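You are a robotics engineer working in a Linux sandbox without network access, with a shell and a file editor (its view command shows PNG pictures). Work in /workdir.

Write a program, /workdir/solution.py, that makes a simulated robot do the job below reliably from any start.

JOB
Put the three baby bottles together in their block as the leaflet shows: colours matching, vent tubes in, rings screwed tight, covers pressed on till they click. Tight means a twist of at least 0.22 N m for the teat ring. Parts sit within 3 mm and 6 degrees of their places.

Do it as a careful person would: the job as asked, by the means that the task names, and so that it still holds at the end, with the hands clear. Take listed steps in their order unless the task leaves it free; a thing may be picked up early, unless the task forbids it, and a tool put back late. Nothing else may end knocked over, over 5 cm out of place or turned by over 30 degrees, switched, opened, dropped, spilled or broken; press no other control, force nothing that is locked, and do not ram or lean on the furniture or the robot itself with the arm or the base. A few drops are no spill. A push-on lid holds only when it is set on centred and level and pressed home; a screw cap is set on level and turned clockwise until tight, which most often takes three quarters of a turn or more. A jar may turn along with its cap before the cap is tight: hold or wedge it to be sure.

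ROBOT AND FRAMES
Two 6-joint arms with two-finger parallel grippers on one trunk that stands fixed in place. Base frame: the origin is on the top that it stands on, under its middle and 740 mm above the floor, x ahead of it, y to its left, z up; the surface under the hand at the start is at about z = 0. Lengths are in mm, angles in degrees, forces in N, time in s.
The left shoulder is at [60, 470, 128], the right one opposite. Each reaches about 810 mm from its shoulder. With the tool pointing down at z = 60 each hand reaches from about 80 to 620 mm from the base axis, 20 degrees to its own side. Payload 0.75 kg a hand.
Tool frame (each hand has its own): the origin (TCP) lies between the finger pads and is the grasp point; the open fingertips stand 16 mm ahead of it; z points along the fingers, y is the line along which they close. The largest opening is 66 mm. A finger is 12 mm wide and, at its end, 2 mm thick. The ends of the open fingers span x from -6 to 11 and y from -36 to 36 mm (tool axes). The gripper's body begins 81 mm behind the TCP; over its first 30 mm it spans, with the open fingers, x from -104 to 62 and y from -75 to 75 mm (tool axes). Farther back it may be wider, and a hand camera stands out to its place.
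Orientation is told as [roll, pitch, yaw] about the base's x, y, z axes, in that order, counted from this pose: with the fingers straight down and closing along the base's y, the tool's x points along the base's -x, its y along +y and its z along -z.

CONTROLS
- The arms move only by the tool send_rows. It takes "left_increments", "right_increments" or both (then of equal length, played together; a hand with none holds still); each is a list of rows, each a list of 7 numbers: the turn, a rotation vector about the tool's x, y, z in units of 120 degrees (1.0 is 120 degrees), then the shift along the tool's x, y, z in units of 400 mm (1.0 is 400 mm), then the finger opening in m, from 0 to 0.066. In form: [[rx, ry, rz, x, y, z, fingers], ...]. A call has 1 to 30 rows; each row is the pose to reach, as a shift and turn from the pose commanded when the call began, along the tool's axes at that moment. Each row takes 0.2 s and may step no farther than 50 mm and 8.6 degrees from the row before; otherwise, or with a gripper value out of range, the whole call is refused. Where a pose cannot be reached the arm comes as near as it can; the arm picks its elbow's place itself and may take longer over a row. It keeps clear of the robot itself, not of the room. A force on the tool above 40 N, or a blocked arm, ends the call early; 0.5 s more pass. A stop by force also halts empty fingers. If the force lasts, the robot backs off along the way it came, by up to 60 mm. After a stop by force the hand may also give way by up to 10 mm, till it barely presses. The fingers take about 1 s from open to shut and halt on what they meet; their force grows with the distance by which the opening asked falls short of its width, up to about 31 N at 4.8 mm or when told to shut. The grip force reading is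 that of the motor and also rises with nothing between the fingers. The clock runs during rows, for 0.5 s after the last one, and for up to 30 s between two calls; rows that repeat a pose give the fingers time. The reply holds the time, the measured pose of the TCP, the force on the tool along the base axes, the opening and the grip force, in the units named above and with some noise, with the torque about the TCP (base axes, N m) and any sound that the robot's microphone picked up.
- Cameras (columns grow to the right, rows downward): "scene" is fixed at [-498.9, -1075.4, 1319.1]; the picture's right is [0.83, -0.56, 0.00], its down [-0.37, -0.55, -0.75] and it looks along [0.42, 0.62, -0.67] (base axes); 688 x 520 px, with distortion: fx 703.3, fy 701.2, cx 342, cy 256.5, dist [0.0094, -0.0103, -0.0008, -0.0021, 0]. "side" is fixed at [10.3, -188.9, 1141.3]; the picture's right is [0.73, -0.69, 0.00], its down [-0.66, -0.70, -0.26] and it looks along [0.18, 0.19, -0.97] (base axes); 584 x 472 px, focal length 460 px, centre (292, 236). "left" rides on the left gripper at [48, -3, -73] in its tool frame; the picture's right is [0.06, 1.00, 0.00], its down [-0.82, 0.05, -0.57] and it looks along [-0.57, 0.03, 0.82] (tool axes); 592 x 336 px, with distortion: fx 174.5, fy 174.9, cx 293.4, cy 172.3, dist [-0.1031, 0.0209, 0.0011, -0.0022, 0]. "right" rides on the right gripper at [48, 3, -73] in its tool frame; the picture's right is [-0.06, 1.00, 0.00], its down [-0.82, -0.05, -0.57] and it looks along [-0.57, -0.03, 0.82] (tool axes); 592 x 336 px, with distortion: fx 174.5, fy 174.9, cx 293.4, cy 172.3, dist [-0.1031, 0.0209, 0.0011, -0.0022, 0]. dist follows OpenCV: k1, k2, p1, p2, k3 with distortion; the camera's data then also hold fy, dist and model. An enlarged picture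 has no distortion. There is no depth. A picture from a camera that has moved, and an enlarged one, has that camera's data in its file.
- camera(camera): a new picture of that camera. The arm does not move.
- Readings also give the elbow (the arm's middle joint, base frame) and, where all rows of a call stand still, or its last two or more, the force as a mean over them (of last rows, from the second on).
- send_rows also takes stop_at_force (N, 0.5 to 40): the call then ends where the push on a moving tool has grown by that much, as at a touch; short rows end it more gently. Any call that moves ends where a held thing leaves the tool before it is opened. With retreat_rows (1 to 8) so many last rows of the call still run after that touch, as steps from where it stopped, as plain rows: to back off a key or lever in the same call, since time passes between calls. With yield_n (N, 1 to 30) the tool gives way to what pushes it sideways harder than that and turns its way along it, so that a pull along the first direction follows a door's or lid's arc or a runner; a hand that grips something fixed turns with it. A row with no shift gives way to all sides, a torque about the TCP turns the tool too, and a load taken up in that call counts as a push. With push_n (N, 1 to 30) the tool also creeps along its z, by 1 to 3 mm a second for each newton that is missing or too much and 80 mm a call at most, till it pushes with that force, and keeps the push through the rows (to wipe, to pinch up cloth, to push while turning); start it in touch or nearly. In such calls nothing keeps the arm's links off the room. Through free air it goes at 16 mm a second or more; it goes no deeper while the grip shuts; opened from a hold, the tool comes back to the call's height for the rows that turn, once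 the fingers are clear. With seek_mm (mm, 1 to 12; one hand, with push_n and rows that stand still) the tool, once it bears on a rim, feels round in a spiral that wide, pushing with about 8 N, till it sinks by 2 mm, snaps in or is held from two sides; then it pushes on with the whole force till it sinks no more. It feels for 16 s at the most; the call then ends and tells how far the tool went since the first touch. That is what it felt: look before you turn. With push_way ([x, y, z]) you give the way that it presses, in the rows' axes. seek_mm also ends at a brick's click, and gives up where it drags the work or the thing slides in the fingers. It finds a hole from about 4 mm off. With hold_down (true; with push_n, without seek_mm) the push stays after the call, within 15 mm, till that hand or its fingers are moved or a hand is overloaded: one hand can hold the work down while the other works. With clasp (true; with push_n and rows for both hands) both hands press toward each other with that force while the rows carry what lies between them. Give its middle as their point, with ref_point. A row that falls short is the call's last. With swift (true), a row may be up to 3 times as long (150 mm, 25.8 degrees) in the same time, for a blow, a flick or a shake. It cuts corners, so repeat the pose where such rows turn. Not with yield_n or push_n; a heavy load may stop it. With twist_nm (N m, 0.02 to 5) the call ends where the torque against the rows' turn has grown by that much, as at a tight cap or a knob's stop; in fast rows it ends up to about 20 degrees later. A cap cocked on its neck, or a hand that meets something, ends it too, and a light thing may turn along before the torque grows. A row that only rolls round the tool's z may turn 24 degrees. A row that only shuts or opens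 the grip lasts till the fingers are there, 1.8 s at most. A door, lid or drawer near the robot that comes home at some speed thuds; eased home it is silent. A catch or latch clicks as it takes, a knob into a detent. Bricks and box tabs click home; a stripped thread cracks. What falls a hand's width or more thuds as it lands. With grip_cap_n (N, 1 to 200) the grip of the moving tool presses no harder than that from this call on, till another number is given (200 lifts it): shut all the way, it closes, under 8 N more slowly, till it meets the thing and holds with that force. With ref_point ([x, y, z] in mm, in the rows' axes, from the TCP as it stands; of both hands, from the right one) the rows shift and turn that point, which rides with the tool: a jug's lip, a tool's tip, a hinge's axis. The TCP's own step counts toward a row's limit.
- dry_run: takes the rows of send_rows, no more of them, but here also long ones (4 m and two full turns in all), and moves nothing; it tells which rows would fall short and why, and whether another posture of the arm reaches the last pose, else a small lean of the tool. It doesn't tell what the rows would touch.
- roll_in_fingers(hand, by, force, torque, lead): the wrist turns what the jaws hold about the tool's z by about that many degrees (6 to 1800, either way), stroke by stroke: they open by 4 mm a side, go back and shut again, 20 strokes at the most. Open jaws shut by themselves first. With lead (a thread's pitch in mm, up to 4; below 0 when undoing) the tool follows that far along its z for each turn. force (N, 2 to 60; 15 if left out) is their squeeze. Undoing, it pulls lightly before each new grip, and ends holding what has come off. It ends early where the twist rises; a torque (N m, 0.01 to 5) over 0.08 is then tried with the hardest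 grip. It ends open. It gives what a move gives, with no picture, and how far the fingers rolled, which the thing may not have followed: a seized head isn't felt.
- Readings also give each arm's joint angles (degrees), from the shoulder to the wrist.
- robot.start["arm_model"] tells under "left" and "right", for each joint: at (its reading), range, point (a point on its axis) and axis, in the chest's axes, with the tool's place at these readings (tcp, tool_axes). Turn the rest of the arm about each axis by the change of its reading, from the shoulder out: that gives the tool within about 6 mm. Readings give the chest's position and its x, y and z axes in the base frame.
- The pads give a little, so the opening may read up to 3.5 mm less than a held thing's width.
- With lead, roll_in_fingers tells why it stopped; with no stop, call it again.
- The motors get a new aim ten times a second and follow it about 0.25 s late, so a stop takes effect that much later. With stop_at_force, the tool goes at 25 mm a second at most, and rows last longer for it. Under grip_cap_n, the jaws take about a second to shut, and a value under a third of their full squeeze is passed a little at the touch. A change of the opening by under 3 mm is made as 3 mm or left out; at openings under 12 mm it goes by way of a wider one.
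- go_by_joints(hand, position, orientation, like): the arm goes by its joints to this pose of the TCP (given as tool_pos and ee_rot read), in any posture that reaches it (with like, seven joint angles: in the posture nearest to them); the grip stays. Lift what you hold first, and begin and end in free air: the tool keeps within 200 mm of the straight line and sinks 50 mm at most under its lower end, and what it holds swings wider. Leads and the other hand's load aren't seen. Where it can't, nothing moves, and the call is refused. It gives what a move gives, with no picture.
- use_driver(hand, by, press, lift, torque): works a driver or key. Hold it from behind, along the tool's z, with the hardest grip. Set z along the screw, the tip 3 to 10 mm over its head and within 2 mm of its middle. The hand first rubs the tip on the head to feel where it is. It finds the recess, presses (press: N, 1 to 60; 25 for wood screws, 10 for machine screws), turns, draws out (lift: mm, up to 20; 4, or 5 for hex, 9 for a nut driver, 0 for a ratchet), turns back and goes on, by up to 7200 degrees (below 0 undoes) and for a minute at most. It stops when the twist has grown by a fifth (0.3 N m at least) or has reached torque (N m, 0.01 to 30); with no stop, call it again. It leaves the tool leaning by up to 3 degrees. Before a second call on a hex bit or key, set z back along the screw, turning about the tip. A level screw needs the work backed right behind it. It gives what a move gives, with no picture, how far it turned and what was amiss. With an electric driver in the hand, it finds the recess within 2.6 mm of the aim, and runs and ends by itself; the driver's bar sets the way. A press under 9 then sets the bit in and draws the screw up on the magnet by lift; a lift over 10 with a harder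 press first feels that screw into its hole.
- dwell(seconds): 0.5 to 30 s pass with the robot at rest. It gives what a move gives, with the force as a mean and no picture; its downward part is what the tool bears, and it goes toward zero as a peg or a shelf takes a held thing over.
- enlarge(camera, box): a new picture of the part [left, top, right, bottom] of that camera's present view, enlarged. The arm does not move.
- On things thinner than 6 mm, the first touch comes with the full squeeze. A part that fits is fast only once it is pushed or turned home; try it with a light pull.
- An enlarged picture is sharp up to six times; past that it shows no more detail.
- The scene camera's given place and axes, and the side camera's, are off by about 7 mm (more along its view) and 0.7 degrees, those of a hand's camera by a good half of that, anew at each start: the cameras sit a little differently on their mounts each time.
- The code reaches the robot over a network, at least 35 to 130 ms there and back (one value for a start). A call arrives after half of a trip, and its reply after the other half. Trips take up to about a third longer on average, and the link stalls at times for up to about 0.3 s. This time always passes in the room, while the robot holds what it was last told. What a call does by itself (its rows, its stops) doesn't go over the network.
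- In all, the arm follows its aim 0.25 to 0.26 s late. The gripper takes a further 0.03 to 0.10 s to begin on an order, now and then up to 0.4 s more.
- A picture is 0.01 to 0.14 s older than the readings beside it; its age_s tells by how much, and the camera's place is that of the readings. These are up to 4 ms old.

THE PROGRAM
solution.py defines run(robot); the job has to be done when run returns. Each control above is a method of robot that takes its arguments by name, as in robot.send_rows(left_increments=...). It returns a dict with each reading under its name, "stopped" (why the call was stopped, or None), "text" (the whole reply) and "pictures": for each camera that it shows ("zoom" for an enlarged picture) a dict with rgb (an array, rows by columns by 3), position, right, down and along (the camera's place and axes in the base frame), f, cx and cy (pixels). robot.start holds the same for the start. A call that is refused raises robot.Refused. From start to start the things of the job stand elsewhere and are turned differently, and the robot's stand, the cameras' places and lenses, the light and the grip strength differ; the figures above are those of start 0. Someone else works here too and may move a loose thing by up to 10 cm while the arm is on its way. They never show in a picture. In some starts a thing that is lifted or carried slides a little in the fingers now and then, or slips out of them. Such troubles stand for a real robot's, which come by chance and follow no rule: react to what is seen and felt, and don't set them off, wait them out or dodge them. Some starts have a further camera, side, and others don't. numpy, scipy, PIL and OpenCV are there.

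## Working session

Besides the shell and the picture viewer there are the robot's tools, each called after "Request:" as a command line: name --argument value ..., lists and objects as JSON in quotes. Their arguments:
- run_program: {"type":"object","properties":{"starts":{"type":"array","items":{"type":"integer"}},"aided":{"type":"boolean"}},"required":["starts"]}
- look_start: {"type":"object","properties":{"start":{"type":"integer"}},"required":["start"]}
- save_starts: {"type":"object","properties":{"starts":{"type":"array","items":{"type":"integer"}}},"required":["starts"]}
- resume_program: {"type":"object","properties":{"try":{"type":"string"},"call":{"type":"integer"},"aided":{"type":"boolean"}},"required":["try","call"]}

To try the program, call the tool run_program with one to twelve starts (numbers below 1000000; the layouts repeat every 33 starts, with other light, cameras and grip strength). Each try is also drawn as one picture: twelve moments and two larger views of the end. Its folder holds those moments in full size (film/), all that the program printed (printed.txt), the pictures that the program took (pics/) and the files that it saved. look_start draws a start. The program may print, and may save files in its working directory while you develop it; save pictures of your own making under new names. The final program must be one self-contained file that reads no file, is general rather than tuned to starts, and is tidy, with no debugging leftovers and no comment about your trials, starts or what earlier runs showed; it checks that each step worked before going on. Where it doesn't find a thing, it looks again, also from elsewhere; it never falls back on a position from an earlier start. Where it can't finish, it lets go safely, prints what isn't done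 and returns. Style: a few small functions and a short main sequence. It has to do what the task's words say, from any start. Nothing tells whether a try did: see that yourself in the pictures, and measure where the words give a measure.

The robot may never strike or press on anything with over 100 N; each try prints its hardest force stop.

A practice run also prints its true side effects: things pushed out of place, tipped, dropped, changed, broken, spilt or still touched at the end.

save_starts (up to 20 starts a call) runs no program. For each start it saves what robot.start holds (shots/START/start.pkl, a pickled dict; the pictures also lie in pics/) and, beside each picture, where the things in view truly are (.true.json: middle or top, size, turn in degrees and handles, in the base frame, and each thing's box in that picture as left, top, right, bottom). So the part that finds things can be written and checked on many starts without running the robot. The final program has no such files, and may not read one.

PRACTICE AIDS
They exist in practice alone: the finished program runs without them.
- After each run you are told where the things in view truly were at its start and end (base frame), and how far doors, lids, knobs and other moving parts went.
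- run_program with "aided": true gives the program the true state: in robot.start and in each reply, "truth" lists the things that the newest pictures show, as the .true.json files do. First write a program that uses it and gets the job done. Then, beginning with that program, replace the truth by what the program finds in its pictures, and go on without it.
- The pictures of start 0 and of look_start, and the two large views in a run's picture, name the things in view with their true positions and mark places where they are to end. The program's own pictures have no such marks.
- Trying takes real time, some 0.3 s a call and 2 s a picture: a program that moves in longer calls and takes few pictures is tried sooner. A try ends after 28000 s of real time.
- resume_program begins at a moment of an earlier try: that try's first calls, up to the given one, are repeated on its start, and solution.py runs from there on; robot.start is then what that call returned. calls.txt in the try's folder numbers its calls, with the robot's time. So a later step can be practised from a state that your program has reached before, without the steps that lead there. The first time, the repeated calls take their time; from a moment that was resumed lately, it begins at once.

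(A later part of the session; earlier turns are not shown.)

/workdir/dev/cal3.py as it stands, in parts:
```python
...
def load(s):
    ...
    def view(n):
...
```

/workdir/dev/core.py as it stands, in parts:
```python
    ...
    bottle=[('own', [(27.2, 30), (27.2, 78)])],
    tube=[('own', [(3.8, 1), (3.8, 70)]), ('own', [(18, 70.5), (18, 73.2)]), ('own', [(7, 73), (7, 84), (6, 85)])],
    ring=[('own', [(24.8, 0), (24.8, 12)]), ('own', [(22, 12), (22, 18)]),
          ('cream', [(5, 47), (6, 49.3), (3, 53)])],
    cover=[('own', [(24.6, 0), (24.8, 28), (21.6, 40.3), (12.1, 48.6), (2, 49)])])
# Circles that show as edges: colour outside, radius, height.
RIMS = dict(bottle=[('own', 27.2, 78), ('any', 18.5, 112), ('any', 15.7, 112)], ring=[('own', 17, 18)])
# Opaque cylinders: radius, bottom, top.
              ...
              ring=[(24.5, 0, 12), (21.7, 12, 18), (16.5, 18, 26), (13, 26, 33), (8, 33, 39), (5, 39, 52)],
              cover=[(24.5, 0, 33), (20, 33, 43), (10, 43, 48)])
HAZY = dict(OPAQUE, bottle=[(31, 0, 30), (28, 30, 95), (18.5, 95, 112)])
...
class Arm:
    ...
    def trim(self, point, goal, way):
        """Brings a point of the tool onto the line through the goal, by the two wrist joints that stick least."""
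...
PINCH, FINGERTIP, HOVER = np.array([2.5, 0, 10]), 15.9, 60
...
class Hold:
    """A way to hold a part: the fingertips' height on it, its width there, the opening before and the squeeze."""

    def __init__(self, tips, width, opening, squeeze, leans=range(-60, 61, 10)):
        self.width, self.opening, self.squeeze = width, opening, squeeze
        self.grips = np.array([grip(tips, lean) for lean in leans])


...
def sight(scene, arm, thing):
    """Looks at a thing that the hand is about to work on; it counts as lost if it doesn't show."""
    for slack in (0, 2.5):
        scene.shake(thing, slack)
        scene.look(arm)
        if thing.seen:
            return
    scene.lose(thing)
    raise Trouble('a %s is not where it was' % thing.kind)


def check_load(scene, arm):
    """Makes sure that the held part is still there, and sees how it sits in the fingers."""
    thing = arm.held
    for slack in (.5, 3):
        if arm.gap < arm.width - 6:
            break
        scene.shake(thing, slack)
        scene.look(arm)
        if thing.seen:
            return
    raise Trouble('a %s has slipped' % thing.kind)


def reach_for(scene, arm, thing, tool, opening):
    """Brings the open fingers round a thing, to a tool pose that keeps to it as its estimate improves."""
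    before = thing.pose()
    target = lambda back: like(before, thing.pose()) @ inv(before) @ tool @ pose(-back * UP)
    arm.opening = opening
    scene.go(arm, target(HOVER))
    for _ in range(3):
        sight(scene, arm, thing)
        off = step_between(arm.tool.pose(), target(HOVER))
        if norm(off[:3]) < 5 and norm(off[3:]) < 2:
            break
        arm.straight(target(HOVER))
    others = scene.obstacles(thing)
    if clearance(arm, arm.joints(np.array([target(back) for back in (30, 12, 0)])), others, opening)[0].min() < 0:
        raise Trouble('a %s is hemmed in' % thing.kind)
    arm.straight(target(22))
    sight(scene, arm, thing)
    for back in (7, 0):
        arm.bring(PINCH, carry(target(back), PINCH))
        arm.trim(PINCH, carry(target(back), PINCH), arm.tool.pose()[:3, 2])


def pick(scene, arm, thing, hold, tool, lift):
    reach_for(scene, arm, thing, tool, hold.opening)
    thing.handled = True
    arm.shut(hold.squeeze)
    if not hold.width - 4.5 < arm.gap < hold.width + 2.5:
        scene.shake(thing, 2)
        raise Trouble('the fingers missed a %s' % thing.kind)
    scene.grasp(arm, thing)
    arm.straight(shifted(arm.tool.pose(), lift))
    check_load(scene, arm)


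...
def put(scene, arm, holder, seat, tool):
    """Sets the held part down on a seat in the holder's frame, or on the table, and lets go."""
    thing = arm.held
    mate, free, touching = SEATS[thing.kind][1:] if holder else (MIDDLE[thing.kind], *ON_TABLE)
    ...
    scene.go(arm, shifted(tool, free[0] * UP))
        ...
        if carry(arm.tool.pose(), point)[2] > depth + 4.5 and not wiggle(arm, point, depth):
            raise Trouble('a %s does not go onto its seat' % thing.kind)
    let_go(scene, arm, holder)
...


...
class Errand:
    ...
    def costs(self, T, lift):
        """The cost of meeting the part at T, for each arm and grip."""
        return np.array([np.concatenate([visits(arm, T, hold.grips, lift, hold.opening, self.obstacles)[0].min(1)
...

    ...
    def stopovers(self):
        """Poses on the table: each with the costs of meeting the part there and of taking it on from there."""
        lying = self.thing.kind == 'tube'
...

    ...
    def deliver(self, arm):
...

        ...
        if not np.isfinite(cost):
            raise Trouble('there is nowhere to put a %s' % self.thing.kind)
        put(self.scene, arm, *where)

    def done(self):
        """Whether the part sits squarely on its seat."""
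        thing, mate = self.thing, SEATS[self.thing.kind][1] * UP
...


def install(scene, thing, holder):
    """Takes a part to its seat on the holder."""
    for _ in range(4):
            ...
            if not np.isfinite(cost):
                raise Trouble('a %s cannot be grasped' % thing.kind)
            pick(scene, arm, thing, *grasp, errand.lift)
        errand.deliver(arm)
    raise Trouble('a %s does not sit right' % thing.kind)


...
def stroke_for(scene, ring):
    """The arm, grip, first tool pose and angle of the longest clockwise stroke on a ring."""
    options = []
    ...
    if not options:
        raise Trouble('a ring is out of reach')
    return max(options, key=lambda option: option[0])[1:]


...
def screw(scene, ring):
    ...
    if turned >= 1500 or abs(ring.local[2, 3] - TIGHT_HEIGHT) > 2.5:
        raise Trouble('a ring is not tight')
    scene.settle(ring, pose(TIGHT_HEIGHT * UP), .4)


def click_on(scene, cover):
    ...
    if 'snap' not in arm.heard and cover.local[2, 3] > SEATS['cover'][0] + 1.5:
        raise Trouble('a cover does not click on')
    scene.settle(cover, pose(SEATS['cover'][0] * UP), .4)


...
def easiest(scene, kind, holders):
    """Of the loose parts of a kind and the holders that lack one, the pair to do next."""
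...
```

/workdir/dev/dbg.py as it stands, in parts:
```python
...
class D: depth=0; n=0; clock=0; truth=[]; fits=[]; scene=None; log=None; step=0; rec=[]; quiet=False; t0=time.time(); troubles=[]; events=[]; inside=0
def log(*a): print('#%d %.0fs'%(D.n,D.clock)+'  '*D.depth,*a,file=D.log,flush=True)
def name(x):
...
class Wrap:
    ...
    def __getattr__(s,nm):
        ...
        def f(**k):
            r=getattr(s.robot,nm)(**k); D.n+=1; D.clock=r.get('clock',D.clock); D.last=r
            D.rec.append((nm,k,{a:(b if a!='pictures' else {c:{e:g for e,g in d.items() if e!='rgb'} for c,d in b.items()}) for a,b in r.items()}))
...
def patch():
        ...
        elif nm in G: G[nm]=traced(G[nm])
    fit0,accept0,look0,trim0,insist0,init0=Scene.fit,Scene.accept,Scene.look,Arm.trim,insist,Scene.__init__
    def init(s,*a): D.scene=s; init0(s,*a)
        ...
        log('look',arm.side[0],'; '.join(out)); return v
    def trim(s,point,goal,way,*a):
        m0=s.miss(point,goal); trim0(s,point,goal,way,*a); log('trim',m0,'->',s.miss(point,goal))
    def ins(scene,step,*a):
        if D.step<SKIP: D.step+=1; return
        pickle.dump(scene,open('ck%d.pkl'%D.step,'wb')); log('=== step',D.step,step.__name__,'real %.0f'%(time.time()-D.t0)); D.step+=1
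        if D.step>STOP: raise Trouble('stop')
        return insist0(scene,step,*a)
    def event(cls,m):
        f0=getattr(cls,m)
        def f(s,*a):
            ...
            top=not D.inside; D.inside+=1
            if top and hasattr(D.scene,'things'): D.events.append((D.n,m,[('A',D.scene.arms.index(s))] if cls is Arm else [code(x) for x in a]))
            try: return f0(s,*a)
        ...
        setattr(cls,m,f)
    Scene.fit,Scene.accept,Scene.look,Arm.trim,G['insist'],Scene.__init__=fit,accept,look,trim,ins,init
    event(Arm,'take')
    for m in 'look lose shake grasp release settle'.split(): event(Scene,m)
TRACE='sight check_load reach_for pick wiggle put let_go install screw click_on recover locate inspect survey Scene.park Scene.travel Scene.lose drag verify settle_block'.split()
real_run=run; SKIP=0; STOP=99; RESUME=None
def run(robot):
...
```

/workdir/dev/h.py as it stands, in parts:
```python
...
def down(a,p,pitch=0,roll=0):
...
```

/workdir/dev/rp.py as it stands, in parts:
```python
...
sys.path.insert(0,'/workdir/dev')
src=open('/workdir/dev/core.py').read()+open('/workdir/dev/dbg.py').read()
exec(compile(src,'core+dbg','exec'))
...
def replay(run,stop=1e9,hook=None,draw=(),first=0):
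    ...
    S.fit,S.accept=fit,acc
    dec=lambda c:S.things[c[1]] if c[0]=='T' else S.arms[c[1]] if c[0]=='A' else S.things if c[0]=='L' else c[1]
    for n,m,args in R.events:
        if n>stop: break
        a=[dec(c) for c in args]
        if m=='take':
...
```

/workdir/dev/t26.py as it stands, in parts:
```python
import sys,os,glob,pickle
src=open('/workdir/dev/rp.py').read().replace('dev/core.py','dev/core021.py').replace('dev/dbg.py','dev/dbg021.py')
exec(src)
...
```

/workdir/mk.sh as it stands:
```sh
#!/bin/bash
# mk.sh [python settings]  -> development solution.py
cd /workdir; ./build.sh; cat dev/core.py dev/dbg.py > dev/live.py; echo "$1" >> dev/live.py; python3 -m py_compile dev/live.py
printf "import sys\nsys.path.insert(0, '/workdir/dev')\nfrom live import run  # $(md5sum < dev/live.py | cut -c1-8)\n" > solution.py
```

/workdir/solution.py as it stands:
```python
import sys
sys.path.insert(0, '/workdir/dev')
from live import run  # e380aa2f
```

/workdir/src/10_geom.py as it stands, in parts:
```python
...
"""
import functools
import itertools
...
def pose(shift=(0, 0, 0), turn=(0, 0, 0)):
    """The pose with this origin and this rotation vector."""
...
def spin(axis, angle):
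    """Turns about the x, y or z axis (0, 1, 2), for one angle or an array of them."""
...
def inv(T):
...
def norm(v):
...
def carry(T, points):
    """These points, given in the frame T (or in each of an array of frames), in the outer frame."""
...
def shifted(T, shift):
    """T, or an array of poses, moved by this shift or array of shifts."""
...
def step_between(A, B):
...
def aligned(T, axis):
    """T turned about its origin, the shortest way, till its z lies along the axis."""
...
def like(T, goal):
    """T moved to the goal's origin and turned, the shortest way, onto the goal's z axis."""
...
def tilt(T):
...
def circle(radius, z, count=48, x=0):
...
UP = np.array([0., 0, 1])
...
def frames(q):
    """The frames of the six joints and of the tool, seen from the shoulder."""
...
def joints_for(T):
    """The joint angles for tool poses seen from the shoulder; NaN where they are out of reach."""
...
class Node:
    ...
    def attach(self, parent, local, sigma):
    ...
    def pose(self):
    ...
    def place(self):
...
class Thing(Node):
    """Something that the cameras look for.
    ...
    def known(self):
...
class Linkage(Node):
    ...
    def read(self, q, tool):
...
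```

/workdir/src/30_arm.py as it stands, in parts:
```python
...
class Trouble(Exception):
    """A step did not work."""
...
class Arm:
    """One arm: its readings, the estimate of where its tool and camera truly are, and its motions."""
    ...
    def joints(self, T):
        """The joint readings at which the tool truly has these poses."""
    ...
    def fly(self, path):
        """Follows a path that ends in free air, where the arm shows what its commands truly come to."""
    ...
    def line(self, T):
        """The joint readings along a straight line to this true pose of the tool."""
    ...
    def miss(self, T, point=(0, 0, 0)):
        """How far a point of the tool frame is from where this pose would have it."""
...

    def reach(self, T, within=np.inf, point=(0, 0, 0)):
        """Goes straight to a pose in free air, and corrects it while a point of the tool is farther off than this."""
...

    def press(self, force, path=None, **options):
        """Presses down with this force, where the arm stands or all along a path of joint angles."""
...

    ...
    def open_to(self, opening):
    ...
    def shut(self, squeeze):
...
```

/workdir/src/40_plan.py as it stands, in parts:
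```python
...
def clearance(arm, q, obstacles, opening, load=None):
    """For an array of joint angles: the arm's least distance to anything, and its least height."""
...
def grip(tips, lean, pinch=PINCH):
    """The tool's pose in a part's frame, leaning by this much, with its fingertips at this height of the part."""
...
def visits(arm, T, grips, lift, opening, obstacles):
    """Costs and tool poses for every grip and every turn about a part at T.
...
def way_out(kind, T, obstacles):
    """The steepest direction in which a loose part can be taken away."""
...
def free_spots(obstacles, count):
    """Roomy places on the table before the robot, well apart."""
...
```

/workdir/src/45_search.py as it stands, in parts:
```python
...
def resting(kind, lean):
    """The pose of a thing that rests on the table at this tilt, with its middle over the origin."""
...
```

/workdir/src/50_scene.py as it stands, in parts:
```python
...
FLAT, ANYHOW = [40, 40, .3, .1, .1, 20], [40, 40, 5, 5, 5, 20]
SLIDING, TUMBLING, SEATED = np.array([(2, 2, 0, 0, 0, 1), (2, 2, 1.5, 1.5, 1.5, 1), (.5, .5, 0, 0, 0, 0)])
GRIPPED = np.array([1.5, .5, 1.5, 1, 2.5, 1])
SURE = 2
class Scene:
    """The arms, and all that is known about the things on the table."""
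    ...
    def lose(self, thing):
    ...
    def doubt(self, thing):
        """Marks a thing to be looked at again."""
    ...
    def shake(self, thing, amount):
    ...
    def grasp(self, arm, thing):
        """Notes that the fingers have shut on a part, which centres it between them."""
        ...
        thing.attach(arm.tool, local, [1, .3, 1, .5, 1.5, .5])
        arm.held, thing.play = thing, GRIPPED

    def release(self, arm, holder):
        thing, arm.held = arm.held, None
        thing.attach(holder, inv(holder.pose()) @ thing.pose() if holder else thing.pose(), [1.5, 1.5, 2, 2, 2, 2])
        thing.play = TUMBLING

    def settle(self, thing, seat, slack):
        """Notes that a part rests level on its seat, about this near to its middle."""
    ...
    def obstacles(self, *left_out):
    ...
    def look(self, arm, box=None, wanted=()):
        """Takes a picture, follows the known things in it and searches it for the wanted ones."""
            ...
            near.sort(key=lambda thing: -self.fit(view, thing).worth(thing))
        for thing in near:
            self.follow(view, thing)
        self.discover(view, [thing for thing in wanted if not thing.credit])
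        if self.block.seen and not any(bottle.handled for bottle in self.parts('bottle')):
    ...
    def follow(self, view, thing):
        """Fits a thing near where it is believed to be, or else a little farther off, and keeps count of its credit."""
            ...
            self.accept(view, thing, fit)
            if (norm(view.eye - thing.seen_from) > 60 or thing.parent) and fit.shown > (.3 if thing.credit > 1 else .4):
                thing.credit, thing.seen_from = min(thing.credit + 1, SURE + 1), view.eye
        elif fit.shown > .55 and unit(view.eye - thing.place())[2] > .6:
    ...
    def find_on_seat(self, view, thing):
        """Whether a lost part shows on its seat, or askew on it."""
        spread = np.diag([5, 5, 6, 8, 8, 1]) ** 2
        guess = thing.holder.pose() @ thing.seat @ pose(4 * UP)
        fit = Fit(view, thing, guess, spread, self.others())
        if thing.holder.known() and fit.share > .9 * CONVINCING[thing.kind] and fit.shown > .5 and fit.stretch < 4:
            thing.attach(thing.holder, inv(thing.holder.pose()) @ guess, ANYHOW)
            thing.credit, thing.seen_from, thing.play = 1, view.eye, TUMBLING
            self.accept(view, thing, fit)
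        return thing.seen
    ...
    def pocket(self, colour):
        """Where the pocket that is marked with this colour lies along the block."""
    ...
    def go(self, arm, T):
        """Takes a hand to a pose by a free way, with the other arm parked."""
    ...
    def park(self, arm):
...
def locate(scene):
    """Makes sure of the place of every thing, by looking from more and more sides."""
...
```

```bash
cd /workdir; python3 - <<'E'
s=open('src/50_scene.py').read()
s=s.replace("""            if (norm(view.eye - thing.seen_from) > 60 or thing.parent) and fit.shown > (.3 if thing.credit > 1 else .4):
""","""            if norm(view.eye - thing.seen_from) > 60 and fit.shown > .45:
""")
s=s.replace("""        for thing in near:
            self.follow(view, thing)
""","""        for thing in filter(Thing.known, near):
            self.follow(view, thing)
""")
s=s.replace("arm.held, thing.play = thing, GRIPPED","arm.held, thing.play, thing.credit = thing, GRIPPED, SURE + 1")
a=s.index("        spread = np.diag([5, 5, 6, 8, 8, 1]) ** 2"); b=s.index("            thing.attach(thing.holder, inv")
s=s[:a]+"""        guess = thing.holder.pose() @ thing.seat @ pose(4 * UP)
        if not thing.holder.known() or norm(thing.place() - guess[:3, 3]) > 80:
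            return False
        fit = Fit(view, thing, guess, np.diag([5, 5, 6, 8, 8, 1]) ** 2, self.others())
        if fit.share > .9 * CONVINCING[thing.kind] and fit.shown > .5 and fit.stretch < 4:
"""+s[b:]
s=s.replace('"""Whether a lost part shows on its seat, or askew on it."""','"""Whether a part that was lost near its seat shows on it, if only askew."""')
open('src/50_scene.py','w').write(s)
E
cat > src/60_skills.py <<'E'


# ---------------------------------------------------------------- picking and placing

class Hold:
    """A way to hold a part: the fingertips' height on it, its width there, the opening before and the squeeze."""

    def __init__(self, tips, width, opening, squeeze, leans=range(-60, 61, 10)):
        self.width, self.opening, self.squeeze = width, opening, squeeze
        self.grips = np.array([grip(tips, lean) for lean in leans])


ACROSS = (-110, -90, -70, 70, 90, 110)
HOLDS = dict(bottle=[Hold(96, 37, 58, 200)], ring=[Hold(4, 49.5, 66, 200)], cover=[Hold(14, 48, 66, 16)],
             tube=[Hold(75.5, 14, 27, 18)] + [Hold(z, 7.6, 24, 18, ACROSS) for z in (12, 30, 48)])
# How a part goes onto its seat: the seat's height in the holder, the height on the part of what has to line up,
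# the heights above the seat at which the hand pauses in the free, and those by which it feels its way down.
SEATS = dict(bottle=(8, 0, (50, 27), (17, 12, 5, -3)), tube=(41.5, 70.5, (90, 7), (-2,)),
             ring=(105.5, 0, (45, 15), (5, 1, -3)), cover=(11, 0, (60, 14), (3, -2)))
ON_TABLE = (50, 9), (1, -3)
# Where else a part is tried that has come down on the rim of its seat.
HOPS = np.vstack([np.zeros((2, 3)), circle(2, 0, 6), circle(3.8, 0, 9)])


def sight(scene, arm, thing):
    """Looks at a thing that the hand works on, and makes sure that it shows."""
    scene.look(arm)
    if not thing.seen:
        scene.doubt(thing)
        raise Trouble('a %s is not where it was' % thing.kind)


def check_load(scene, arm):
    """Makes sure that the held part is still there, and sees how it sits in the fingers."""
    if arm.gap < 3:
        raise Trouble('a %s has slipped' % arm.held.kind)
    scene.shake(arm.held, .3)
    scene.look(arm)


def near(arm, T):
    off = step_between(arm.tool.pose(), T)
    return norm(off[:3]) < 7 and norm(off[3:]) < 2.5


def reach_for(scene, arm, thing, tool, opening):
    """Brings the open fingers round a thing, to a tool pose that keeps to it as its estimate improves."""
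    before = thing.pose()
    target = lambda back: like(before, thing.pose()) @ inv(before) @ tool @ pose(-back * UP)
    arm.opening = opening
    scene.go(arm, target(HOVER))
    sight(scene, arm, thing)
    if not near(arm, target(HOVER)):
        arm.reach(target(HOVER))
        sight(scene, arm, thing)
    others = scene.obstacles(thing)
    if clearance(arm, arm.joints(np.array([target(back) for back in (30, 12, 0)])), others, opening)[0].min() < 0:
        raise Trouble('a %s is hemmed in' % thing.kind)
    arm.reach(target(22))
    sight(scene, arm, thing)
    arm.reach(target(0), 1.3, PINCH)


def pick(scene, arm, thing, hold, tool, lift):
    reach_for(scene, arm, thing, tool, hold.opening)
    thing.handled = True
    arm.shut(hold.squeeze)
    if not hold.width - 4.5 < arm.gap < hold.width + 2.5:
        scene.shake(thing, 2)
        scene.doubt(thing)
        raise Trouble('the fingers missed a %s' % thing.kind)
    scene.grasp(arm, thing)
    arm.heard = ''
    arm.reach(shifted(arm.tool.pose(), lift))
    check_load(scene, arm)


def lower(arm, T, point, heights):
    """Goes down toward a tool pose in steps, till something stops the load. Tells how far above it that is."""
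    for height in heights:
        arm.follow(arm.line(shifted(T, height * UP)))
        above = arm.miss(T, point)[2]
        if above > height + 2.3:
            break
    return above


def put(scene, arm, holder, seat, tool):
    """Sets the held part down on a seat in the holder's frame, or on the table, and lets go."""
    thing = arm.held
    mate, (high, low), steps = SEATS[thing.kind][1:] if holder else (MIDDLE[thing.kind], *ON_TABLE)
    target = lambda shift: shifted(like(thing.pose(), holder.pose() @ seat if holder else seat) @ inv(thing.local), shift)
    point = lambda: carry(thing.local, mate * UP)
    scene.go(arm, shifted(tool, high * UP))
    check_load(scene, arm)
    if holder and not (holder.seen or scene.block.seen):
        sight(scene, arm, scene.block)
    if not near(arm, target(high * UP)):
        arm.reach(target(high * UP))
        check_load(scene, arm)
    for tries, aside in enumerate(HOPS):
        arm.reach(target(low * UP + aside))
        check_load(scene, arm)
        if norm(arm.miss(target(low * UP + aside), point()) * (1, 1, .3)) > .6:
            arm.reach(target(low * UP + aside), .7, point())
        if lower(arm, target(aside), point(), steps) < 3.5 + tries / 8 or not holder:
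            let_go(scene, arm, holder)
            return sight(scene, arm, thing)
        arm.reach(shifted(arm.tool.pose(), -UP * arm.miss(target(low * UP), point())[2]))
    raise Trouble('a %s does not go onto its seat' % thing.kind)


def let_go(scene, arm, holder=None):
    """Stops pressing, opens the fingers and draws them back."""
    arm.press(0)
    if arm.held:
        scene.release(arm, holder)
    arm.open_to(min(arm.gap + 16, OPEN))
    arm.reach(arm.tool.pose() @ pose(-HOVER * UP))


class Errand:
    """Taking one part to a seat: in one grasp, or else with a stop on the table."""
    STOPOVER = 9

    def __init__(self, scene, thing, holder):
        self.scene, self.thing, self.holder = scene, thing, holder
        x = scene.pocket(thing.colour) if holder is scene.block else 0
        self.seat, self.holds = pose((x, 0, SEATS[thing.kind][0])), HOLDS[thing.kind]
        self.goal, self.obstacles = holder.pose() @ self.seat, scene.obstacles(thing)
        self.rise = SEATS[thing.kind][2][0] * UP
        self.lift = self.rise if thing.parent else 55 * way_out(thing.kind, thing.pose(), self.obstacles)

    def costs(self, T, lift):
        """The cost of meeting the part at T, for each arm and grip."""
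        return np.array([np.concatenate([visits(arm, T, hold.grips, lift, hold.opening, self.obstacles)[0].min(1)
                                         for hold in self.holds]) for arm in self.scene.arms])

    @functools.cached_property
    def first(self):
        return self.costs(self.thing.pose(), self.lift)

    @functools.cached_property
    def last(self):
        return self.costs(self.goal, self.rise)

    @functools.cached_property
    def stopovers(self):
        """Poses on the table: each with the costs of meeting the part there and of taking it on from there."""
        lying = self.thing.kind == 'tube'
        rests = spin(2, np.arange(0, 360, 60)) @ resting('tube', RESTS['tube'][1]) if lying else [np.eye(4)]
        poses = [shifted(rest, spot) for spot in free_spots(self.obstacles, 6 if lying else 12) for rest in rests]
        there = [self.costs(T, ON_TABLE[0][0] * UP) for T in poses]
        return [(T, costs, (costs + self.last).min() + self.STOPOVER) for T, costs in zip(poses, there)]

    def fetch(self):
        """Picks the part up with the arm and grasp that make the whole errand easiest, and returns that arm."""
        total = self.first + self.last
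        if total.min() > self.first.min() + self.last.min() + self.STOPOVER:
            total = np.min([total] + [self.first + costs + rest for _, costs, rest in self.stopovers], 0)
        if not np.isfinite(total.min()):
            self.scene.doubt(self.thing)
            raise Trouble('a %s cannot be grasped' % self.thing.kind)
        side, index = np.unravel_index(np.argmin(total), total.shape)
        arm, (hold, chosen) = self.scene.arms[side], [(hold, g) for hold in self.holds for g in hold.grips][index]
        costs, tools = visits(arm, self.thing.pose(), chosen[None], self.lift, hold.opening, self.obstacles)
        self.thing.holder, self.thing.seat = self.holder, self.seat
        pick(self.scene, arm, self.thing, hold, tools[0, np.argmin(costs)], self.lift)
        return arm

    def deliver(self, arm, aside=False):
        """Puts the held part on its seat if this grasp allows it, else aside on the table."""
        def option(holder, seat, T, lift, rest):
            costs, tools = visits(arm, T, inv(self.thing.local)[None], lift, arm.gap + 16, self.obstacles)
            costs = costs[0] + (np.nan_to_num(arm.joints(tools[0])[:, 5] - arm.q[5]) / 200) ** 2
            return costs.min() + rest, holder, seat, tools[0, np.argmin(costs)]

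        options = [option(self.holder, self.seat, self.goal, self.rise, np.inf if aside else 0)]
        if options[0][0] > 2 * self.STOPOVER:
            options += [option(None, T, T, ON_TABLE[0][0] * UP, min(rest, 99)) for T, _, rest in self.stopovers]
        cost, *where = min(options, key=lambda option: option[0])
        if not np.isfinite(cost):
            raise Trouble('there is nowhere to put a %s' % self.thing.kind)
        put(self.scene, arm, *where)

    def done(self):
        """Whether the part sits squarely on its seat."""
        thing, mate = self.thing, SEATS[self.thing.kind][1] * UP
        if thing.parent is not self.holder:
            return False
        off = inv(self.seat) @ thing.local
        if (carry(off, mate) - mate)[2] > 4 or tilt(off) > 5:
            return False
        if thing.kind in ('bottle', 'tube'):
            self.scene.settle(thing, self.seat, 1.5 if thing.kind == 'bottle' else 20)
        return norm((thing.local - self.seat)[:2, 3]) < (1.8 if thing.kind == 'tube' else 4)


def install(scene, thing, holder):
    """Takes a part to its seat on the holder."""
    for _ in range(4):
        errand = Errand(scene, thing, holder)
        if errand.done():
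            return
        errand.deliver(next((arm for arm in scene.arms if arm.held is thing), None) or errand.fetch())
    raise Trouble('a %s does not sit right' % thing.kind)


# ---------------------------------------------------------------- screwing and pressing

TIGHT_HEIGHT, TIGHT_TWIST, FULL_TURN = 100.5, .25, 640


def stroke_for(scene, ring):
    """The arm, grip, first tool pose and angle of the longest clockwise stroke on a ring."""
    options = []
    for arm, lean in itertools.product(scene.arms, (0, -8, 8, -16, 16, -26, 26)):
        held = grip(14.5, lean, (.5, 0, 13))
        costs, tools = (a[0, ::-1] for a in visits(arm, aligned(ring.pose(), UP), held[None], 0 * UP, 58,
                                                   scene.obstacles(ring)))
        q = arm.joints(tools)
        onward = (costs < 30) & np.roll(costs < 30, -1) & (np.abs(np.roll(q, -1, 0) - q).max(1) < 30)
        steps = [np.argmin(np.r_[np.roll(onward, -i), False]) for i in range(len(q))]
        first = np.argmax(steps)
        if steps[first] >= 4:
            merit = min(steps[first], 20) - abs(lean) - np.median(np.roll(costs, -first)[:steps[first]])
            options.append((merit - arm.parked, arm, held, tools[first], 10 * steps[first]))
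    if not options:
        raise Trouble('a ring is out of reach')
    return max(options, key=lambda option: option[0])[1:]


def swing(T, held, angle, pace):
    """Tool poses that turn clockwise from T about the axis of what the tool grips."""
    return T @ inv(held) @ spin(2, -np.linspace(0, angle, int(angle / pace) + 2)) @ held


def grip_ledge(arm):
    """Shuts the fingers on the narrow upper part of a ring, so that their tips stand just over its wide part."""
    for _ in range(3):
        arm.shut(200)
        if 39 < arm.gap < 45.5:
            return
        rise = 3 if arm.gap > 42 else -3
        arm.open_to(58)
        arm.reach(shifted(arm.tool.pose(), rise * UP))
    raise Trouble('the fingers missed a ring')


def stroke(arm, held, angle, firm):
    """Turns a ring once and goes back. The push on it wedges the bottle. Tells whether it resisted the twist."""
    grip_ledge(arm)
    start, force = arm.tool.pose(), 35 if firm else 18
    arm.press(force)
    path = joints_for(swing(frames(arm.q)[6], held, angle, 2 if firm else 7)[1:])
    stopped = arm.press(force, path, **(dict(twist_nm=TIGHT_TWIST) if firm else {}))
    arm.press(0)
    arm.open_to(58)
    start[2, 3] = arm.tool.place()[2] + .5
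    arm.fly(arm.joints(swing(start, held, 0 if stopped and firm else angle, 20)[::-1]))
    arm.reach(start, 1.3, PINCH)
    return 'torque' in (stopped or '')


def screw(scene, ring):
    """Turns a ring down its thread, and on till it has twice withstood the twist of a tight one."""
    if not ring.turned:
        scene.settle(ring, ring.seat, 1)
    arm, held, tool, span = stroke_for(scene, ring)
    reach_for(scene, arm, ring, tool, 58)
    ring.play = TUMBLING
    while ring.turned < FULL_TURN:
        angle = min(span, FULL_TURN - ring.turned)
        ring.turned += angle
        stroke(arm, held, angle, False)
    withstood = 0
    for _ in range(8):
        withstood += withstood < 2 and stroke(arm, held, min(span, 60), True)
    ring.attach(ring.parent, like(ring.local, pose((TIGHT_HEIGHT + 1.5) * UP)), [.7, .7, 3, 2, 2, 1])
    let_go(scene, arm)
    sight(scene, arm, ring)
    if withstood < 2 or ring.local[2, 3] > TIGHT_HEIGHT + 3 or tilt(ring.local) > 5:
        raise Trouble('a ring is not tight')
    scene.settle(ring, pose(TIGHT_HEIGHT * UP), .4)


def click_on(scene, cover):
    """Presses on a cover with the shut fingertips, harder and harder, till it clicks."""
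    grips = np.array([grip(53, lean, (3.2, 0, FINGERTIP)) for lean in range(-30, 31, 10)])
    options = [(*visits(arm, cover.pose(), grips, 0 * UP, 0, scene.obstacles(cover)), arm) for arm in scene.arms]
    costs, tools, arm = min(options, key=lambda option: option[0].min() + 2 * option[2].parked)
    clicked = lambda: any('snap' in each.heard for each in scene.arms)
    reach_for(scene, arm, cover, tools[np.unravel_index(np.argmin(costs), costs.shape)], 0)
    lower(arm, arm.tool.pose(), PINCH, (-6, -10))
    for force in (16, 25, 34):
        if not clicked():
            arm.press(force)
    let_go(scene, arm)
    scene.shake(cover, 1)
    sight(scene, arm, cover)
    if not clicked():
        raise Trouble('a cover does not click on')
    scene.settle(cover, cover.seat, .4)
E
cat > src/70_main.py <<'E'


# ---------------------------------------------------------------- the job

HOLDERS = dict(bottle='block', tube='bottle', ring='bottle', cover='ring')
FASTENINGS = dict(ring=screw, cover=click_on)


def choose(scene, kind):
    """The part of this kind to do next, and its holder: the one that has been begun, or else the easiest."""
    parts = [part for part in scene.parts(kind) if not part.fitted]
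    for part in parts:
        if part.handled:
            return part, part.holder
    taken = [part.holder for part in scene.parts(kind) if part.fitted]
    holders = [scene.block] * 3 if kind == 'bottle' else [h for h in scene.parts(HOLDERS[kind]) if h not in taken]
    errands = [Errand(scene, part, holder) for part, holder in zip(parts, holders)]
    costs = np.array([[min((a.first + b.last).min(), 30) for b in errands] for a in errands])
    each = range(len(parts))
    orders = [each] if kind in ('bottle', 'ring') else itertools.permutations(each)
    order = min(orders, key=lambda order: costs[each, order].sum())
    first = np.argmin(costs[each, order])
    return parts[first], holders[order[first]]


def fit_next(scene, kind):
    locate(scene)
    part, holder = choose(scene, kind)
    install(scene, part, holder)
    if kind in FASTENINGS:
        FASTENINGS[kind](scene, part)
    part.fitted = True
    for arm in scene.arms:
        arm.heard = ''


def recover(scene):
    """Gets the hands clear after a step has failed, and notes what has slipped out of them."""
    for arm in scene.arms:
        if arm.held and arm.gap < 3:
            scene.lose(arm.held)
            arm.held = None
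        if not arm.parked:
            with contextlib.suppress(Trouble):
                if arm.held:
                    arm.press(0)
                    arm.reach(shifted(arm.tool.pose(), 30 * UP))
                else:
                    let_go(scene, arm)


def insist(scene, kind):
    """Fits one more part of a kind, in several tries if need be."""
    for tries_left in range(7, -1, -1):
        try:
            return fit_next(scene, kind)
        except Trouble as trouble:
            recover(scene)
            if isinstance(trouble, Missing) or not tries_left:
                raise


def withdraw(scene):
    """Sets down what a hand still holds, and takes both hands out of the way."""
    for arm in scene.arms:
        with contextlib.suppress(Trouble):
            if arm.held:
                Errand(scene, arm.held, arm.held.holder).deliver(arm, aside=True)
        with contextlib.suppress(Trouble):
            if not arm.parked:
                scene.park(arm)


def run(robot):
    scene = Scene(robot)
    try:
        for kind in ('bottle', 'tube', 'ring', 'cover'):
            for _ in COLOURS:
                insist(scene, kind)
    except Trouble as trouble:
        print('Stopped, because %s.' % trouble)
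        print('Not fitted:', ', '.join(part.colour + ' ' + part.kind for part in scene.things[3:] if not part.fitted))
    withdraw(scene)
E
sed -i 's/^import functools/import contextlib\nimport functools/' src/10_geom.py
tail -14 /tmp/t26.out
```

```text
== {'teat': -1, 'dc': 0.8, 'hc': 0.7, 'dk': 1}
tube   57 med [ 0.37 -0.11 -1.15  0.72  1.    0.92] sd [1.22 0.78 1.75 0.83 1.08 0.16]
tubeS  24 med [ 0.17 -0.29 -1.    0.53  0.    0.92] sd [1.42 0.77 0.76 0.5  0.   0.07]
ring   25 med [-0.54 -0.47 -1.45  0.92  1.    0.75] sd [1.17 0.59 1.27 0.85 0.94 0.04]
ringS  105 med [-0.42 -0.09  0.05  0.46  0.    0.73] sd [1.19 0.81 1.04 0.39 0.   0.06]
cover  40 med [ 0.28 -0.39 -0.75  1.02  1.    0.71] sd [1.02 0.53 0.89 2.11 2.17 0.12]
coverS 38 med [0.97 0.12 1.52 0.39 0.   0.96] sd [0.81 0.33 0.9  0.52 0.   0.05]
== {'rim': 16.5, 'dc': 0.8, 'hc': 0, 'df': 0.3}
tube   57 med [ 0.4  -0.02 -0.43  0.7   1.    0.91] sd [0.88 0.77 1.36 0.76 1.08 0.16]
tubeS  24 med [ 0.27 -0.16 -0.7   0.47  0.    0.91] sd [1.27 0.75 0.66 0.57 0.   0.07]
ring   25 med [-0.19 -0.54 -1.63  0.42  1.    0.77] sd [1.14 0.57 1.04 0.62 0.94 0.03]
ringS  102 med [-0.09 -0.08  0.36  0.19  0.    0.72] sd [1.21 0.76 0.98 0.15 0.   0.07]
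cover  34 med [-0.89 -0.46 -1.42  2.58  1.    0.73] sd [1.16 0.5  1.41 3.03 2.34 0.1 ]
coverS 29 med [0.89 0.15 0.51 0.59 0.   0.94] sd [0.64 0.36 1.08 0.75 0.   0.05]
```

```bash
cd /workdir; python3 - <<'E'
s=open('src/30_arm.py').read()
a=s.index("    def reach(self"); b=s.index("    def press(self")
s=s[:a]+'''    def glide(self, T):
        self.fly(self.line(T))

    def home_in(self, T, point, within):
        """Glides toward a pose till a point of the tool is this near to its place."""
        for _ in range(3):
            if norm(self.miss(T, point) * (1, 1, .4)) > within:
                self.glide(T)

'''+s[b:]
open('src/30_arm.py','w').write(s)
s=open('src/60_skills.py').read()
s=s.replace("arm.reach(target(0), 1.3, PINCH)","arm.home_in(target(0), PINCH, 1.3)").replace("arm.reach(start, 1.3, PINCH)","arm.home_in(start, PINCH, 1.3)")
s=s.replace("""        if norm(arm.miss(target(low * UP + aside), point()) * (1, 1, .3)) > .6:
            arm.reach(target(low * UP + aside), .7, point())
""","""        arm.home_in(target(low * UP + aside), point(), .7)
""")
s=s.replace("arm.reach(","arm.glide(")
s=s.replace("""    ring.play = TUMBLING
""","")
s=s.replace("""    ring.attach(ring.parent, like(ring.local, pose((TIGHT_HEIGHT + 1.5) * UP)), [.7, .7, 3, 2, 2, 1])
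""","""    scene.expect(ring, ring.parent, like(ring.local, pose((TIGHT_HEIGHT + 1.5) * UP)), [.7, .7, 3, 2, 2, 1])
""")
open('src/60_skills.py','w').write(s)
s=open('src/70_main.py').read().replace("arm.reach(","arm.glide(");open('src/70_main.py','w').write(s)
s=open('src/50_scene.py').read()
s=s.replace("""    def release(self, arm, holder):
        thing, arm.held = arm.held, None
        thing.attach(holder, inv(holder.pose()) @ thing.pose() if holder else thing.pose(), [1.5, 1.5, 2, 2, 2, 2])
        thing.play = TUMBLING
""","""    def expect(self, thing, parent, local, sigma):
        thing.attach(parent, local, sigma)
        thing.play = TUMBLING

    def release(self, arm, holder):
        thing, arm.held = arm.held, None
        local = inv(holder.pose()) @ thing.pose() if holder else thing.pose()
        self.expect(thing, holder, local, [1.5, 1.5, 2, 2, 2, 2])
""")
s=s.replace("""            thing.attach(thing.holder, inv(thing.holder.pose()) @ guess, ANYHOW)
            thing.credit, thing.seen_from, thing.play = 1, view.eye, TUMBLING
""","""            self.expect(thing, thing.holder, inv(thing.holder.pose()) @ guess, ANYHOW)
            thing.credit, thing.seen_from = 1, view.eye
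""")
open('src/50_scene.py','w').write(s)
s=open('src/20_vision.py').read()
s=s.replace("('own', [(18, 70.5), (18, 73.2)]), ('own', [(7, 73), (7, 84), (6, 85)])],","('own', [(17.7, 70.5), (17.7, 73.2)]),\n          ('own', [(6.7, 73), (6.7, 83.7), (5.7, 84.7)])],")
s=s.replace("""    ring=[('own', [(24.8, 0), (24.8, 12)]), ('own', [(22, 12), (22, 18)]),
          ('cream', [(5, 47), (6, 49.3), (3, 53)])],""","""    ring=[('own', [(24.7, 0), (24.7, 12)]), ('own', [(21.8, 12), (21.8, 18)]),
          ('cream', [(5, 46.7), (6, 49), (3, 52.7)])],""")
s=s.replace("[(24.6, 0), (24.8, 28), (21.6, 40.3), (12.1, 48.6), (2, 49)]","[(23.9, 0), (24.1, 28), (20.9, 39.8), (11.4, 48.1), (2, 48.5)]")
s=s.replace("ring=[('own', 17, 18)])","ring=[('own', 16.6, 18)])")
s=s.replace("""cover=[(24.5, 0, 33), (20, 33, 43), (10, 43, 48)])""","""cover=[(24, 0, 32), (19.5, 32, 42), (10, 42, 47.5)])""")
open('src/20_vision.py','w').write(s)

s=open('dev/dbg.py').read()
s=s.replace("            r=getattr(s.robot,nm)(**k); D.n+=1;","            if D.n>=CAP: raise SystemError('call cap')\n            r=getattr(s.robot,nm)(**k); D.n+=1;")
s=s.replace("Scene.look,Arm.trim,insist","Scene.look,Arm.home_in,insist").replace("Scene.look,Arm.trim,G['insist']","Scene.look,Arm.home_in,G['insist']")
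s=s.replace("""    def trim(s,point,goal,way,*a):
        m0=s.miss(point,goal); trim0(s,point,goal,way,*a); log('trim',m0,'->',s.miss(point,goal))""","""    def trim(s,T,point,*a):
        m0=s.miss(T,point); trim0(s,T,point,*a); log('home',m0,'->',s.miss(T,point))
    lower0=lower
    def low(arm,T,point,hs):
        r=lower0(arm,T,point,hs); log('LOWER',name(arm.held) if arm.held else 'tips',arm.miss(T,point)); return r
    G['lower']=low""")
s=s.replace("D.step,step.__name__,","D.step,step,")
s=s.replace("[code(x) for x in a]))","[code(x) for x in a],flags() if m=='look' else None))")
s=s.replace("    def event(cls,m):","""    def flags():
        S=D.scene; return [(t.handled,S.things.index(t.holder) if t.holder else None,t.seat,t.play,t.fitted,t in S.sought) for t in S.things]
    def event(cls,m):""")
s=s.replace("'look lose shake grasp release settle'","'look lose doubt expect shake grasp release settle'")
s=s.replace("TRACE='sight check_load reach_for pick wiggle put let_go install screw click_on recover locate inspect survey Scene.park Scene.travel Scene.lose drag verify settle_block'","TRACE='sight check_load reach_for pick put let_go install stroke screw click_on recover inspect Scene.park Scene.travel Scene.lose fit_next withdraw'")
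s=s.replace("SKIP=0; STOP=99;","SKIP=0; STOP=99; CAP=1000;")
open('dev/dbg.py','w').write(s)
s=open('dev/rp.py').read()
s=s.replace("    for n,m,args in R.events:\n        if n>stop: break\n","""    for n,m,args,*fl in R.events:
        if n>stop: break
        if fl and fl[0]:
            for t,(t.handled,h,t.seat,t.play,t.fitted,_) in zip(S.things,fl[0]): t.holder=None if h is None else S.things[h]
            S.sought=[t for t,f in zip(S.things,fl[0]) if f[-1]]
""").replace("else S.things if c[0]=='L'","else S.sought if c[0]=='L'")
open('dev/rp.py','w').write(s)
E
./mk.sh ""; grep -n "self.width\|arm.width\|in_hand\|lacking" dev/core.py
```

```text
643:        self.opening, self.held, self.width, self.parked, self.heard = OPEN, None, 0, False, ''
1266:        self.width, self.opening, self.squeeze = width, opening, squeeze
```

```bash
cd /workdir; sed -i "s/self.opening, self.held, self.width, self.parked, self.heard = OPEN, None, 0, False, ''/self.opening, self.held, self.parked, self.heard = OPEN, None, False, ''/" src/30_arm.py; ./mk.sh ""
```

```text
(no output)
```

Request:
run_program --starts '[0,3,5]' --aided true

```text
start 0: the program ran to its end; ended at 948 s after 504 calls; force stops 0; side effects: none; picture: runs/024_start0/film.png
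truly, at the start (base frame, mm): bottle block middle [163.0, 148.0, 15.0], turned -105.0 degrees; vented bottle middle [247.0, 561.0, 56.0], turned -42.0 degrees; vent tube middle [475.0, 453.0, 43.0], turned 106.0 degrees; vented bottle middle [300.0, 356.0, 56.0], turned 87.0 degrees; vent tube middle [504.0, 371.0, 43.0], turned 109.0 degrees; vented bottle middle [298.0, 153.0, 56.0], turned 23.0 degrees; vent tube middle [193.0, 452.0, 12.0], turned 3.0 degrees; teat ring middle [142.0, -305.0, 27.0], turned 116.0 degrees; teat cover middle [306.0, 34.0, 25.0], turned -129.0 degrees; teat ring middle [149.0, -198.0, 27.0], turned 139.0 degrees; teat cover middle [375.0, -170.0, 25.0], turned 53.0 degrees; teat ring middle [379.0, 181.0, 27.0], turned 176.0 degrees; teat cover middle [294.0, -383.0, 25.0], turned 172.0 degrees; tube stand middle [420.0, 444.0, 42.0], turned -96.0 degrees; bottle leaflet middle [586.0, 87.0, 133.0], turned -83.0 degrees; milk filters box middle [725.0, -740.0, 80.0], turned -83.0 degrees
truly, at the end (base frame, mm): bottle block middle [161.0, 149.0, 15.0], turned -104.0 degrees; vented bottle middle [185.0, 242.0, 64.0], turned -135.0 degrees; vent tube middle [139.0, 58.0, 93.0], turned 32.0 degrees; vented bottle middle [161.0, 149.0, 64.0], turned 34.0 degrees; vent tube middle [162.0, 150.0, 93.0], turned 16.0 degrees; vented bottle middle [139.0, 56.0, 64.0], turned -10.0 degrees; vent tube middle [188.0, 451.0, 12.0], turned 3.0 degrees; teat ring middle [142.0, -305.0, 27.0], turned 116.0 degrees; teat cover middle [306.0, 34.0, 25.0], turned -129.0 degrees; teat ring middle [149.0, -198.0, 27.0], turned 139.0 degrees; teat cover middle [375.0, -170.0, 25.0], turned 53.0 degrees; teat ring middle [379.0, 181.0, 27.0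], turned 176.0 degrees; teat cover middle [294.0, -383.0, 25.0], turned 172.0 degrees; tube stand middle [420.0, 444.0, 42.0], turned -96.0 degrees
Stopped, because the fingers missed a tube.
Not fitted: green ring, orange ring, purple ring, white cover, white cover, blue tube, white cover
calls 504 clock 948 real 1628 steps 6 troubles 9 #273 a bottle does not go onto its seat; #381 the fingers missed a tube; #397 the fingers missed a tube; #414 the fingers missed a tube; #431 the fingers missed a tube; #448 the fingers missed a tube; #465 the fingers missed a tube; #482 the fingers missed a tube; #499 the fingers missed a tube

start 3: the program ran to its end; ended at 960 s after 499 calls; force stops 0; side effects: none; picture: runs/024_start3/film.png
truly, at the start (base frame, mm): bottle block middle [202.0, -163.0, 15.0], turned -97.0 degrees; vented bottle middle [321.0, 510.0, 56.0], turned -74.0 degrees; vent tube middle [352.0, 201.0, 43.0], turned -22.0 degrees; vented bottle middle [70.0, 290.0, 56.0], turned -122.0 degrees; vent tube middle [300.0, 33.0, 43.0], turned 14.0 degrees; vented bottle middle [209.0, 267.0, 56.0], turned 76.0 degrees; vent tube middle [221.0, 100.0, 12.0], turned 179.0 degrees; teat ring middle [274.0, -363.0, 27.0], turned -15.0 degrees; teat cover middle [359.0, -362.0, 25.0], turned 88.0 degrees; teat ring middle [395.0, -264.0, 27.0], turned -13.0 degrees; teat cover middle [400.0, -64.0, 25.0], turned 92.0 degrees; teat ring middle [419.0, 25.0, 27.0], turned -26.0 degrees; teat cover middle [381.0, -166.0, 25.0], turned 77.0 degrees; bottle leaflet middle [606.0, 80.0, 133.0], turned -93.0 degrees; tube stand middle [405.0, 330.0, 42.0], turned -90.0 degrees
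truly, at the end (base frame, mm): bottle block middle [202.0, -163.0, 15.0], turned -97.0 degrees; vented bottle middle [213.0, -68.0, 64.0], turned -156.0 degrees; vent tube middle [352.0, 201.0, 43.0], turned -22.0 degrees; vented bottle middle [202.0, -164.0, 64.0], turned -128.0 degrees; vent tube middle [300.0, 33.0, 43.0], turned 14.0 degrees; vented bottle middle [329.0, -100.0, 56.0], turned 159.0 degrees; vent tube middle [221.0, 100.0, 12.0], turned 179.0 degrees; teat ring middle [274.0, -363.0, 27.0], turned -15.0 degrees; teat cover middle [359.0, -362.0, 25.0], turned 88.0 degrees; teat ring middle [395.0, -264.0, 27.0], turned -13.0 degrees; teat cover middle [400.0, -64.0, 25.0], turned 92.0 degrees; teat ring middle [419.0, 25.0, 27.0], turned -26.0 degrees; teat cover middle [381.0, -166.0, 25.0], turned 77.0 degrees; tube stand middle [405.0, 330.0, 42.0], turned -90.0 degrees
Stopped, because a block is not where it was.
Not fitted: green bottle, green ring, orange ring, purple ring, blue tube, white cover, blue tube, white cover, blue tube, white cover
calls 499 clock 960 real 2000 steps 3 troubles 9 #136 the left arm has met something; #180 the right arm has met something; #186 a block is not where it was; #236 a block is not where it was; #285 a block is not where it was; #334 a block is not where it was; #383 a block is not where it was; #432 a block is not where it was; #481 a block is not w

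start 5: the program ran to its end; ended at 1979 s after 1000 calls; force stops 0; side effects: none; picture: runs/024_start5/film.png
truly, at the start (base frame, mm): bottle block middle [274.0, 90.0, 15.0], turned -89.0 degrees; vented bottle middle [208.0, 534.0, 56.0], turned 67.0 degrees; vent tube middle [503.0, 416.0, 43.0], turned -47.0 degrees; vented bottle middle [213.0, 317.0, 56.0], turned -76.0 degrees; vent tube middle [396.0, 192.0, 43.0], turned 27.0 degrees; vented bottle middle [299.0, 438.0, 56.0], turned -120.0 degrees; vent tube middle [155.0, 136.0, 12.0], turned -2.0 degrees; teat ring middle [79.0, -150.0, 27.0], turned -146.0 degrees; teat cover middle [398.0, 17.0, 25.0], turned 170.0 degrees; teat ring middle [240.0, -197.0, 27.0], turned -80.0 degrees; teat cover middle [383.0, -261.0, 25.0], turned -74.0 degrees; teat ring middle [124.0, 168.0, 27.0], turned 135.0 degrees; teat cover middle [390.0, -77.0, 25.0], turned -133.0 degrees; tube stand middle [405.0, 430.0, 42.0], turned -90.0 degrees; bottle leaflet middle [600.0, 68.0, 133.0], turned -82.0 degrees
truly, at the end (base frame, mm): bottle block middle [274.0, 90.0, 15.0], turned -89.0 degrees; vented bottle middle [273.0, 184.0, 64.0], turned -13.0 degrees; vent tube middle [271.0, 11.0, 96.0], turned -9.0 degrees; vented bottle middle [274.0, 91.0, 64.0], turned -95.0 degrees; vent tube middle [275.0, 89.0, 93.0], turned 6.0 degrees; vented bottle middle [272.0, 4.0, 68.0], turned 109.0 degrees; vent tube middle [275.0, 184.0, 93.0], turned 17.0 degrees; teat ring middle [79.0, -150.0, 27.0], turned -146.0 degrees; teat cover middle [398.0, 17.0, 25.0], turned 170.0 degrees; teat ring middle [240.0, -197.0, 27.0], turned -80.0 degrees; teat cover middle [383.0, -261.0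, 25.0], turned -74.0 degrees; teat ring middle [268.0, 20.0, 142.0], turned 167.0 degrees; teat cover middle [390.0, -77.0, 25.0], turned -133.0 degrees; bottle leaflet middle [600.0, 68.0, 133.0], turned -82.0 degrees
line 708, in fly
    self.follow(path)
    ~~~~~~~~~~~^^^^^^
  File "/workdir/dev/live.py", line 702, in follow
    stopped = self.send(aims + QUIVER * np.minimum(to_come / 8, 1) * (-1) ** to_come)
  File "/workdir/dev/live.py", line 676, in send
    reply = self.robot.send_rows(**{self.side + '_increments': rows.tolist()}, **options)
  File "/workdir/dev/live.py", line 1664, in f
    if D.n>=CAP: raise SystemError('call cap')
                 ^^^^^^^^^^^^^^^^^^^^^^^^^^^^^
SystemError: call cap

calls 1000 clock 1979 real 3749 steps 7 troubles 8 #389 a ring does not go onto its seat; #507 a ring does not go onto its seat; #619 a ring does not go onto its seat; #738 a ring does not go onto its seat; #859 a ring does not go onto its seat; #992 the fingers missed a ring; #997 a ring is not where it was; #999 a pose is out of reach
```

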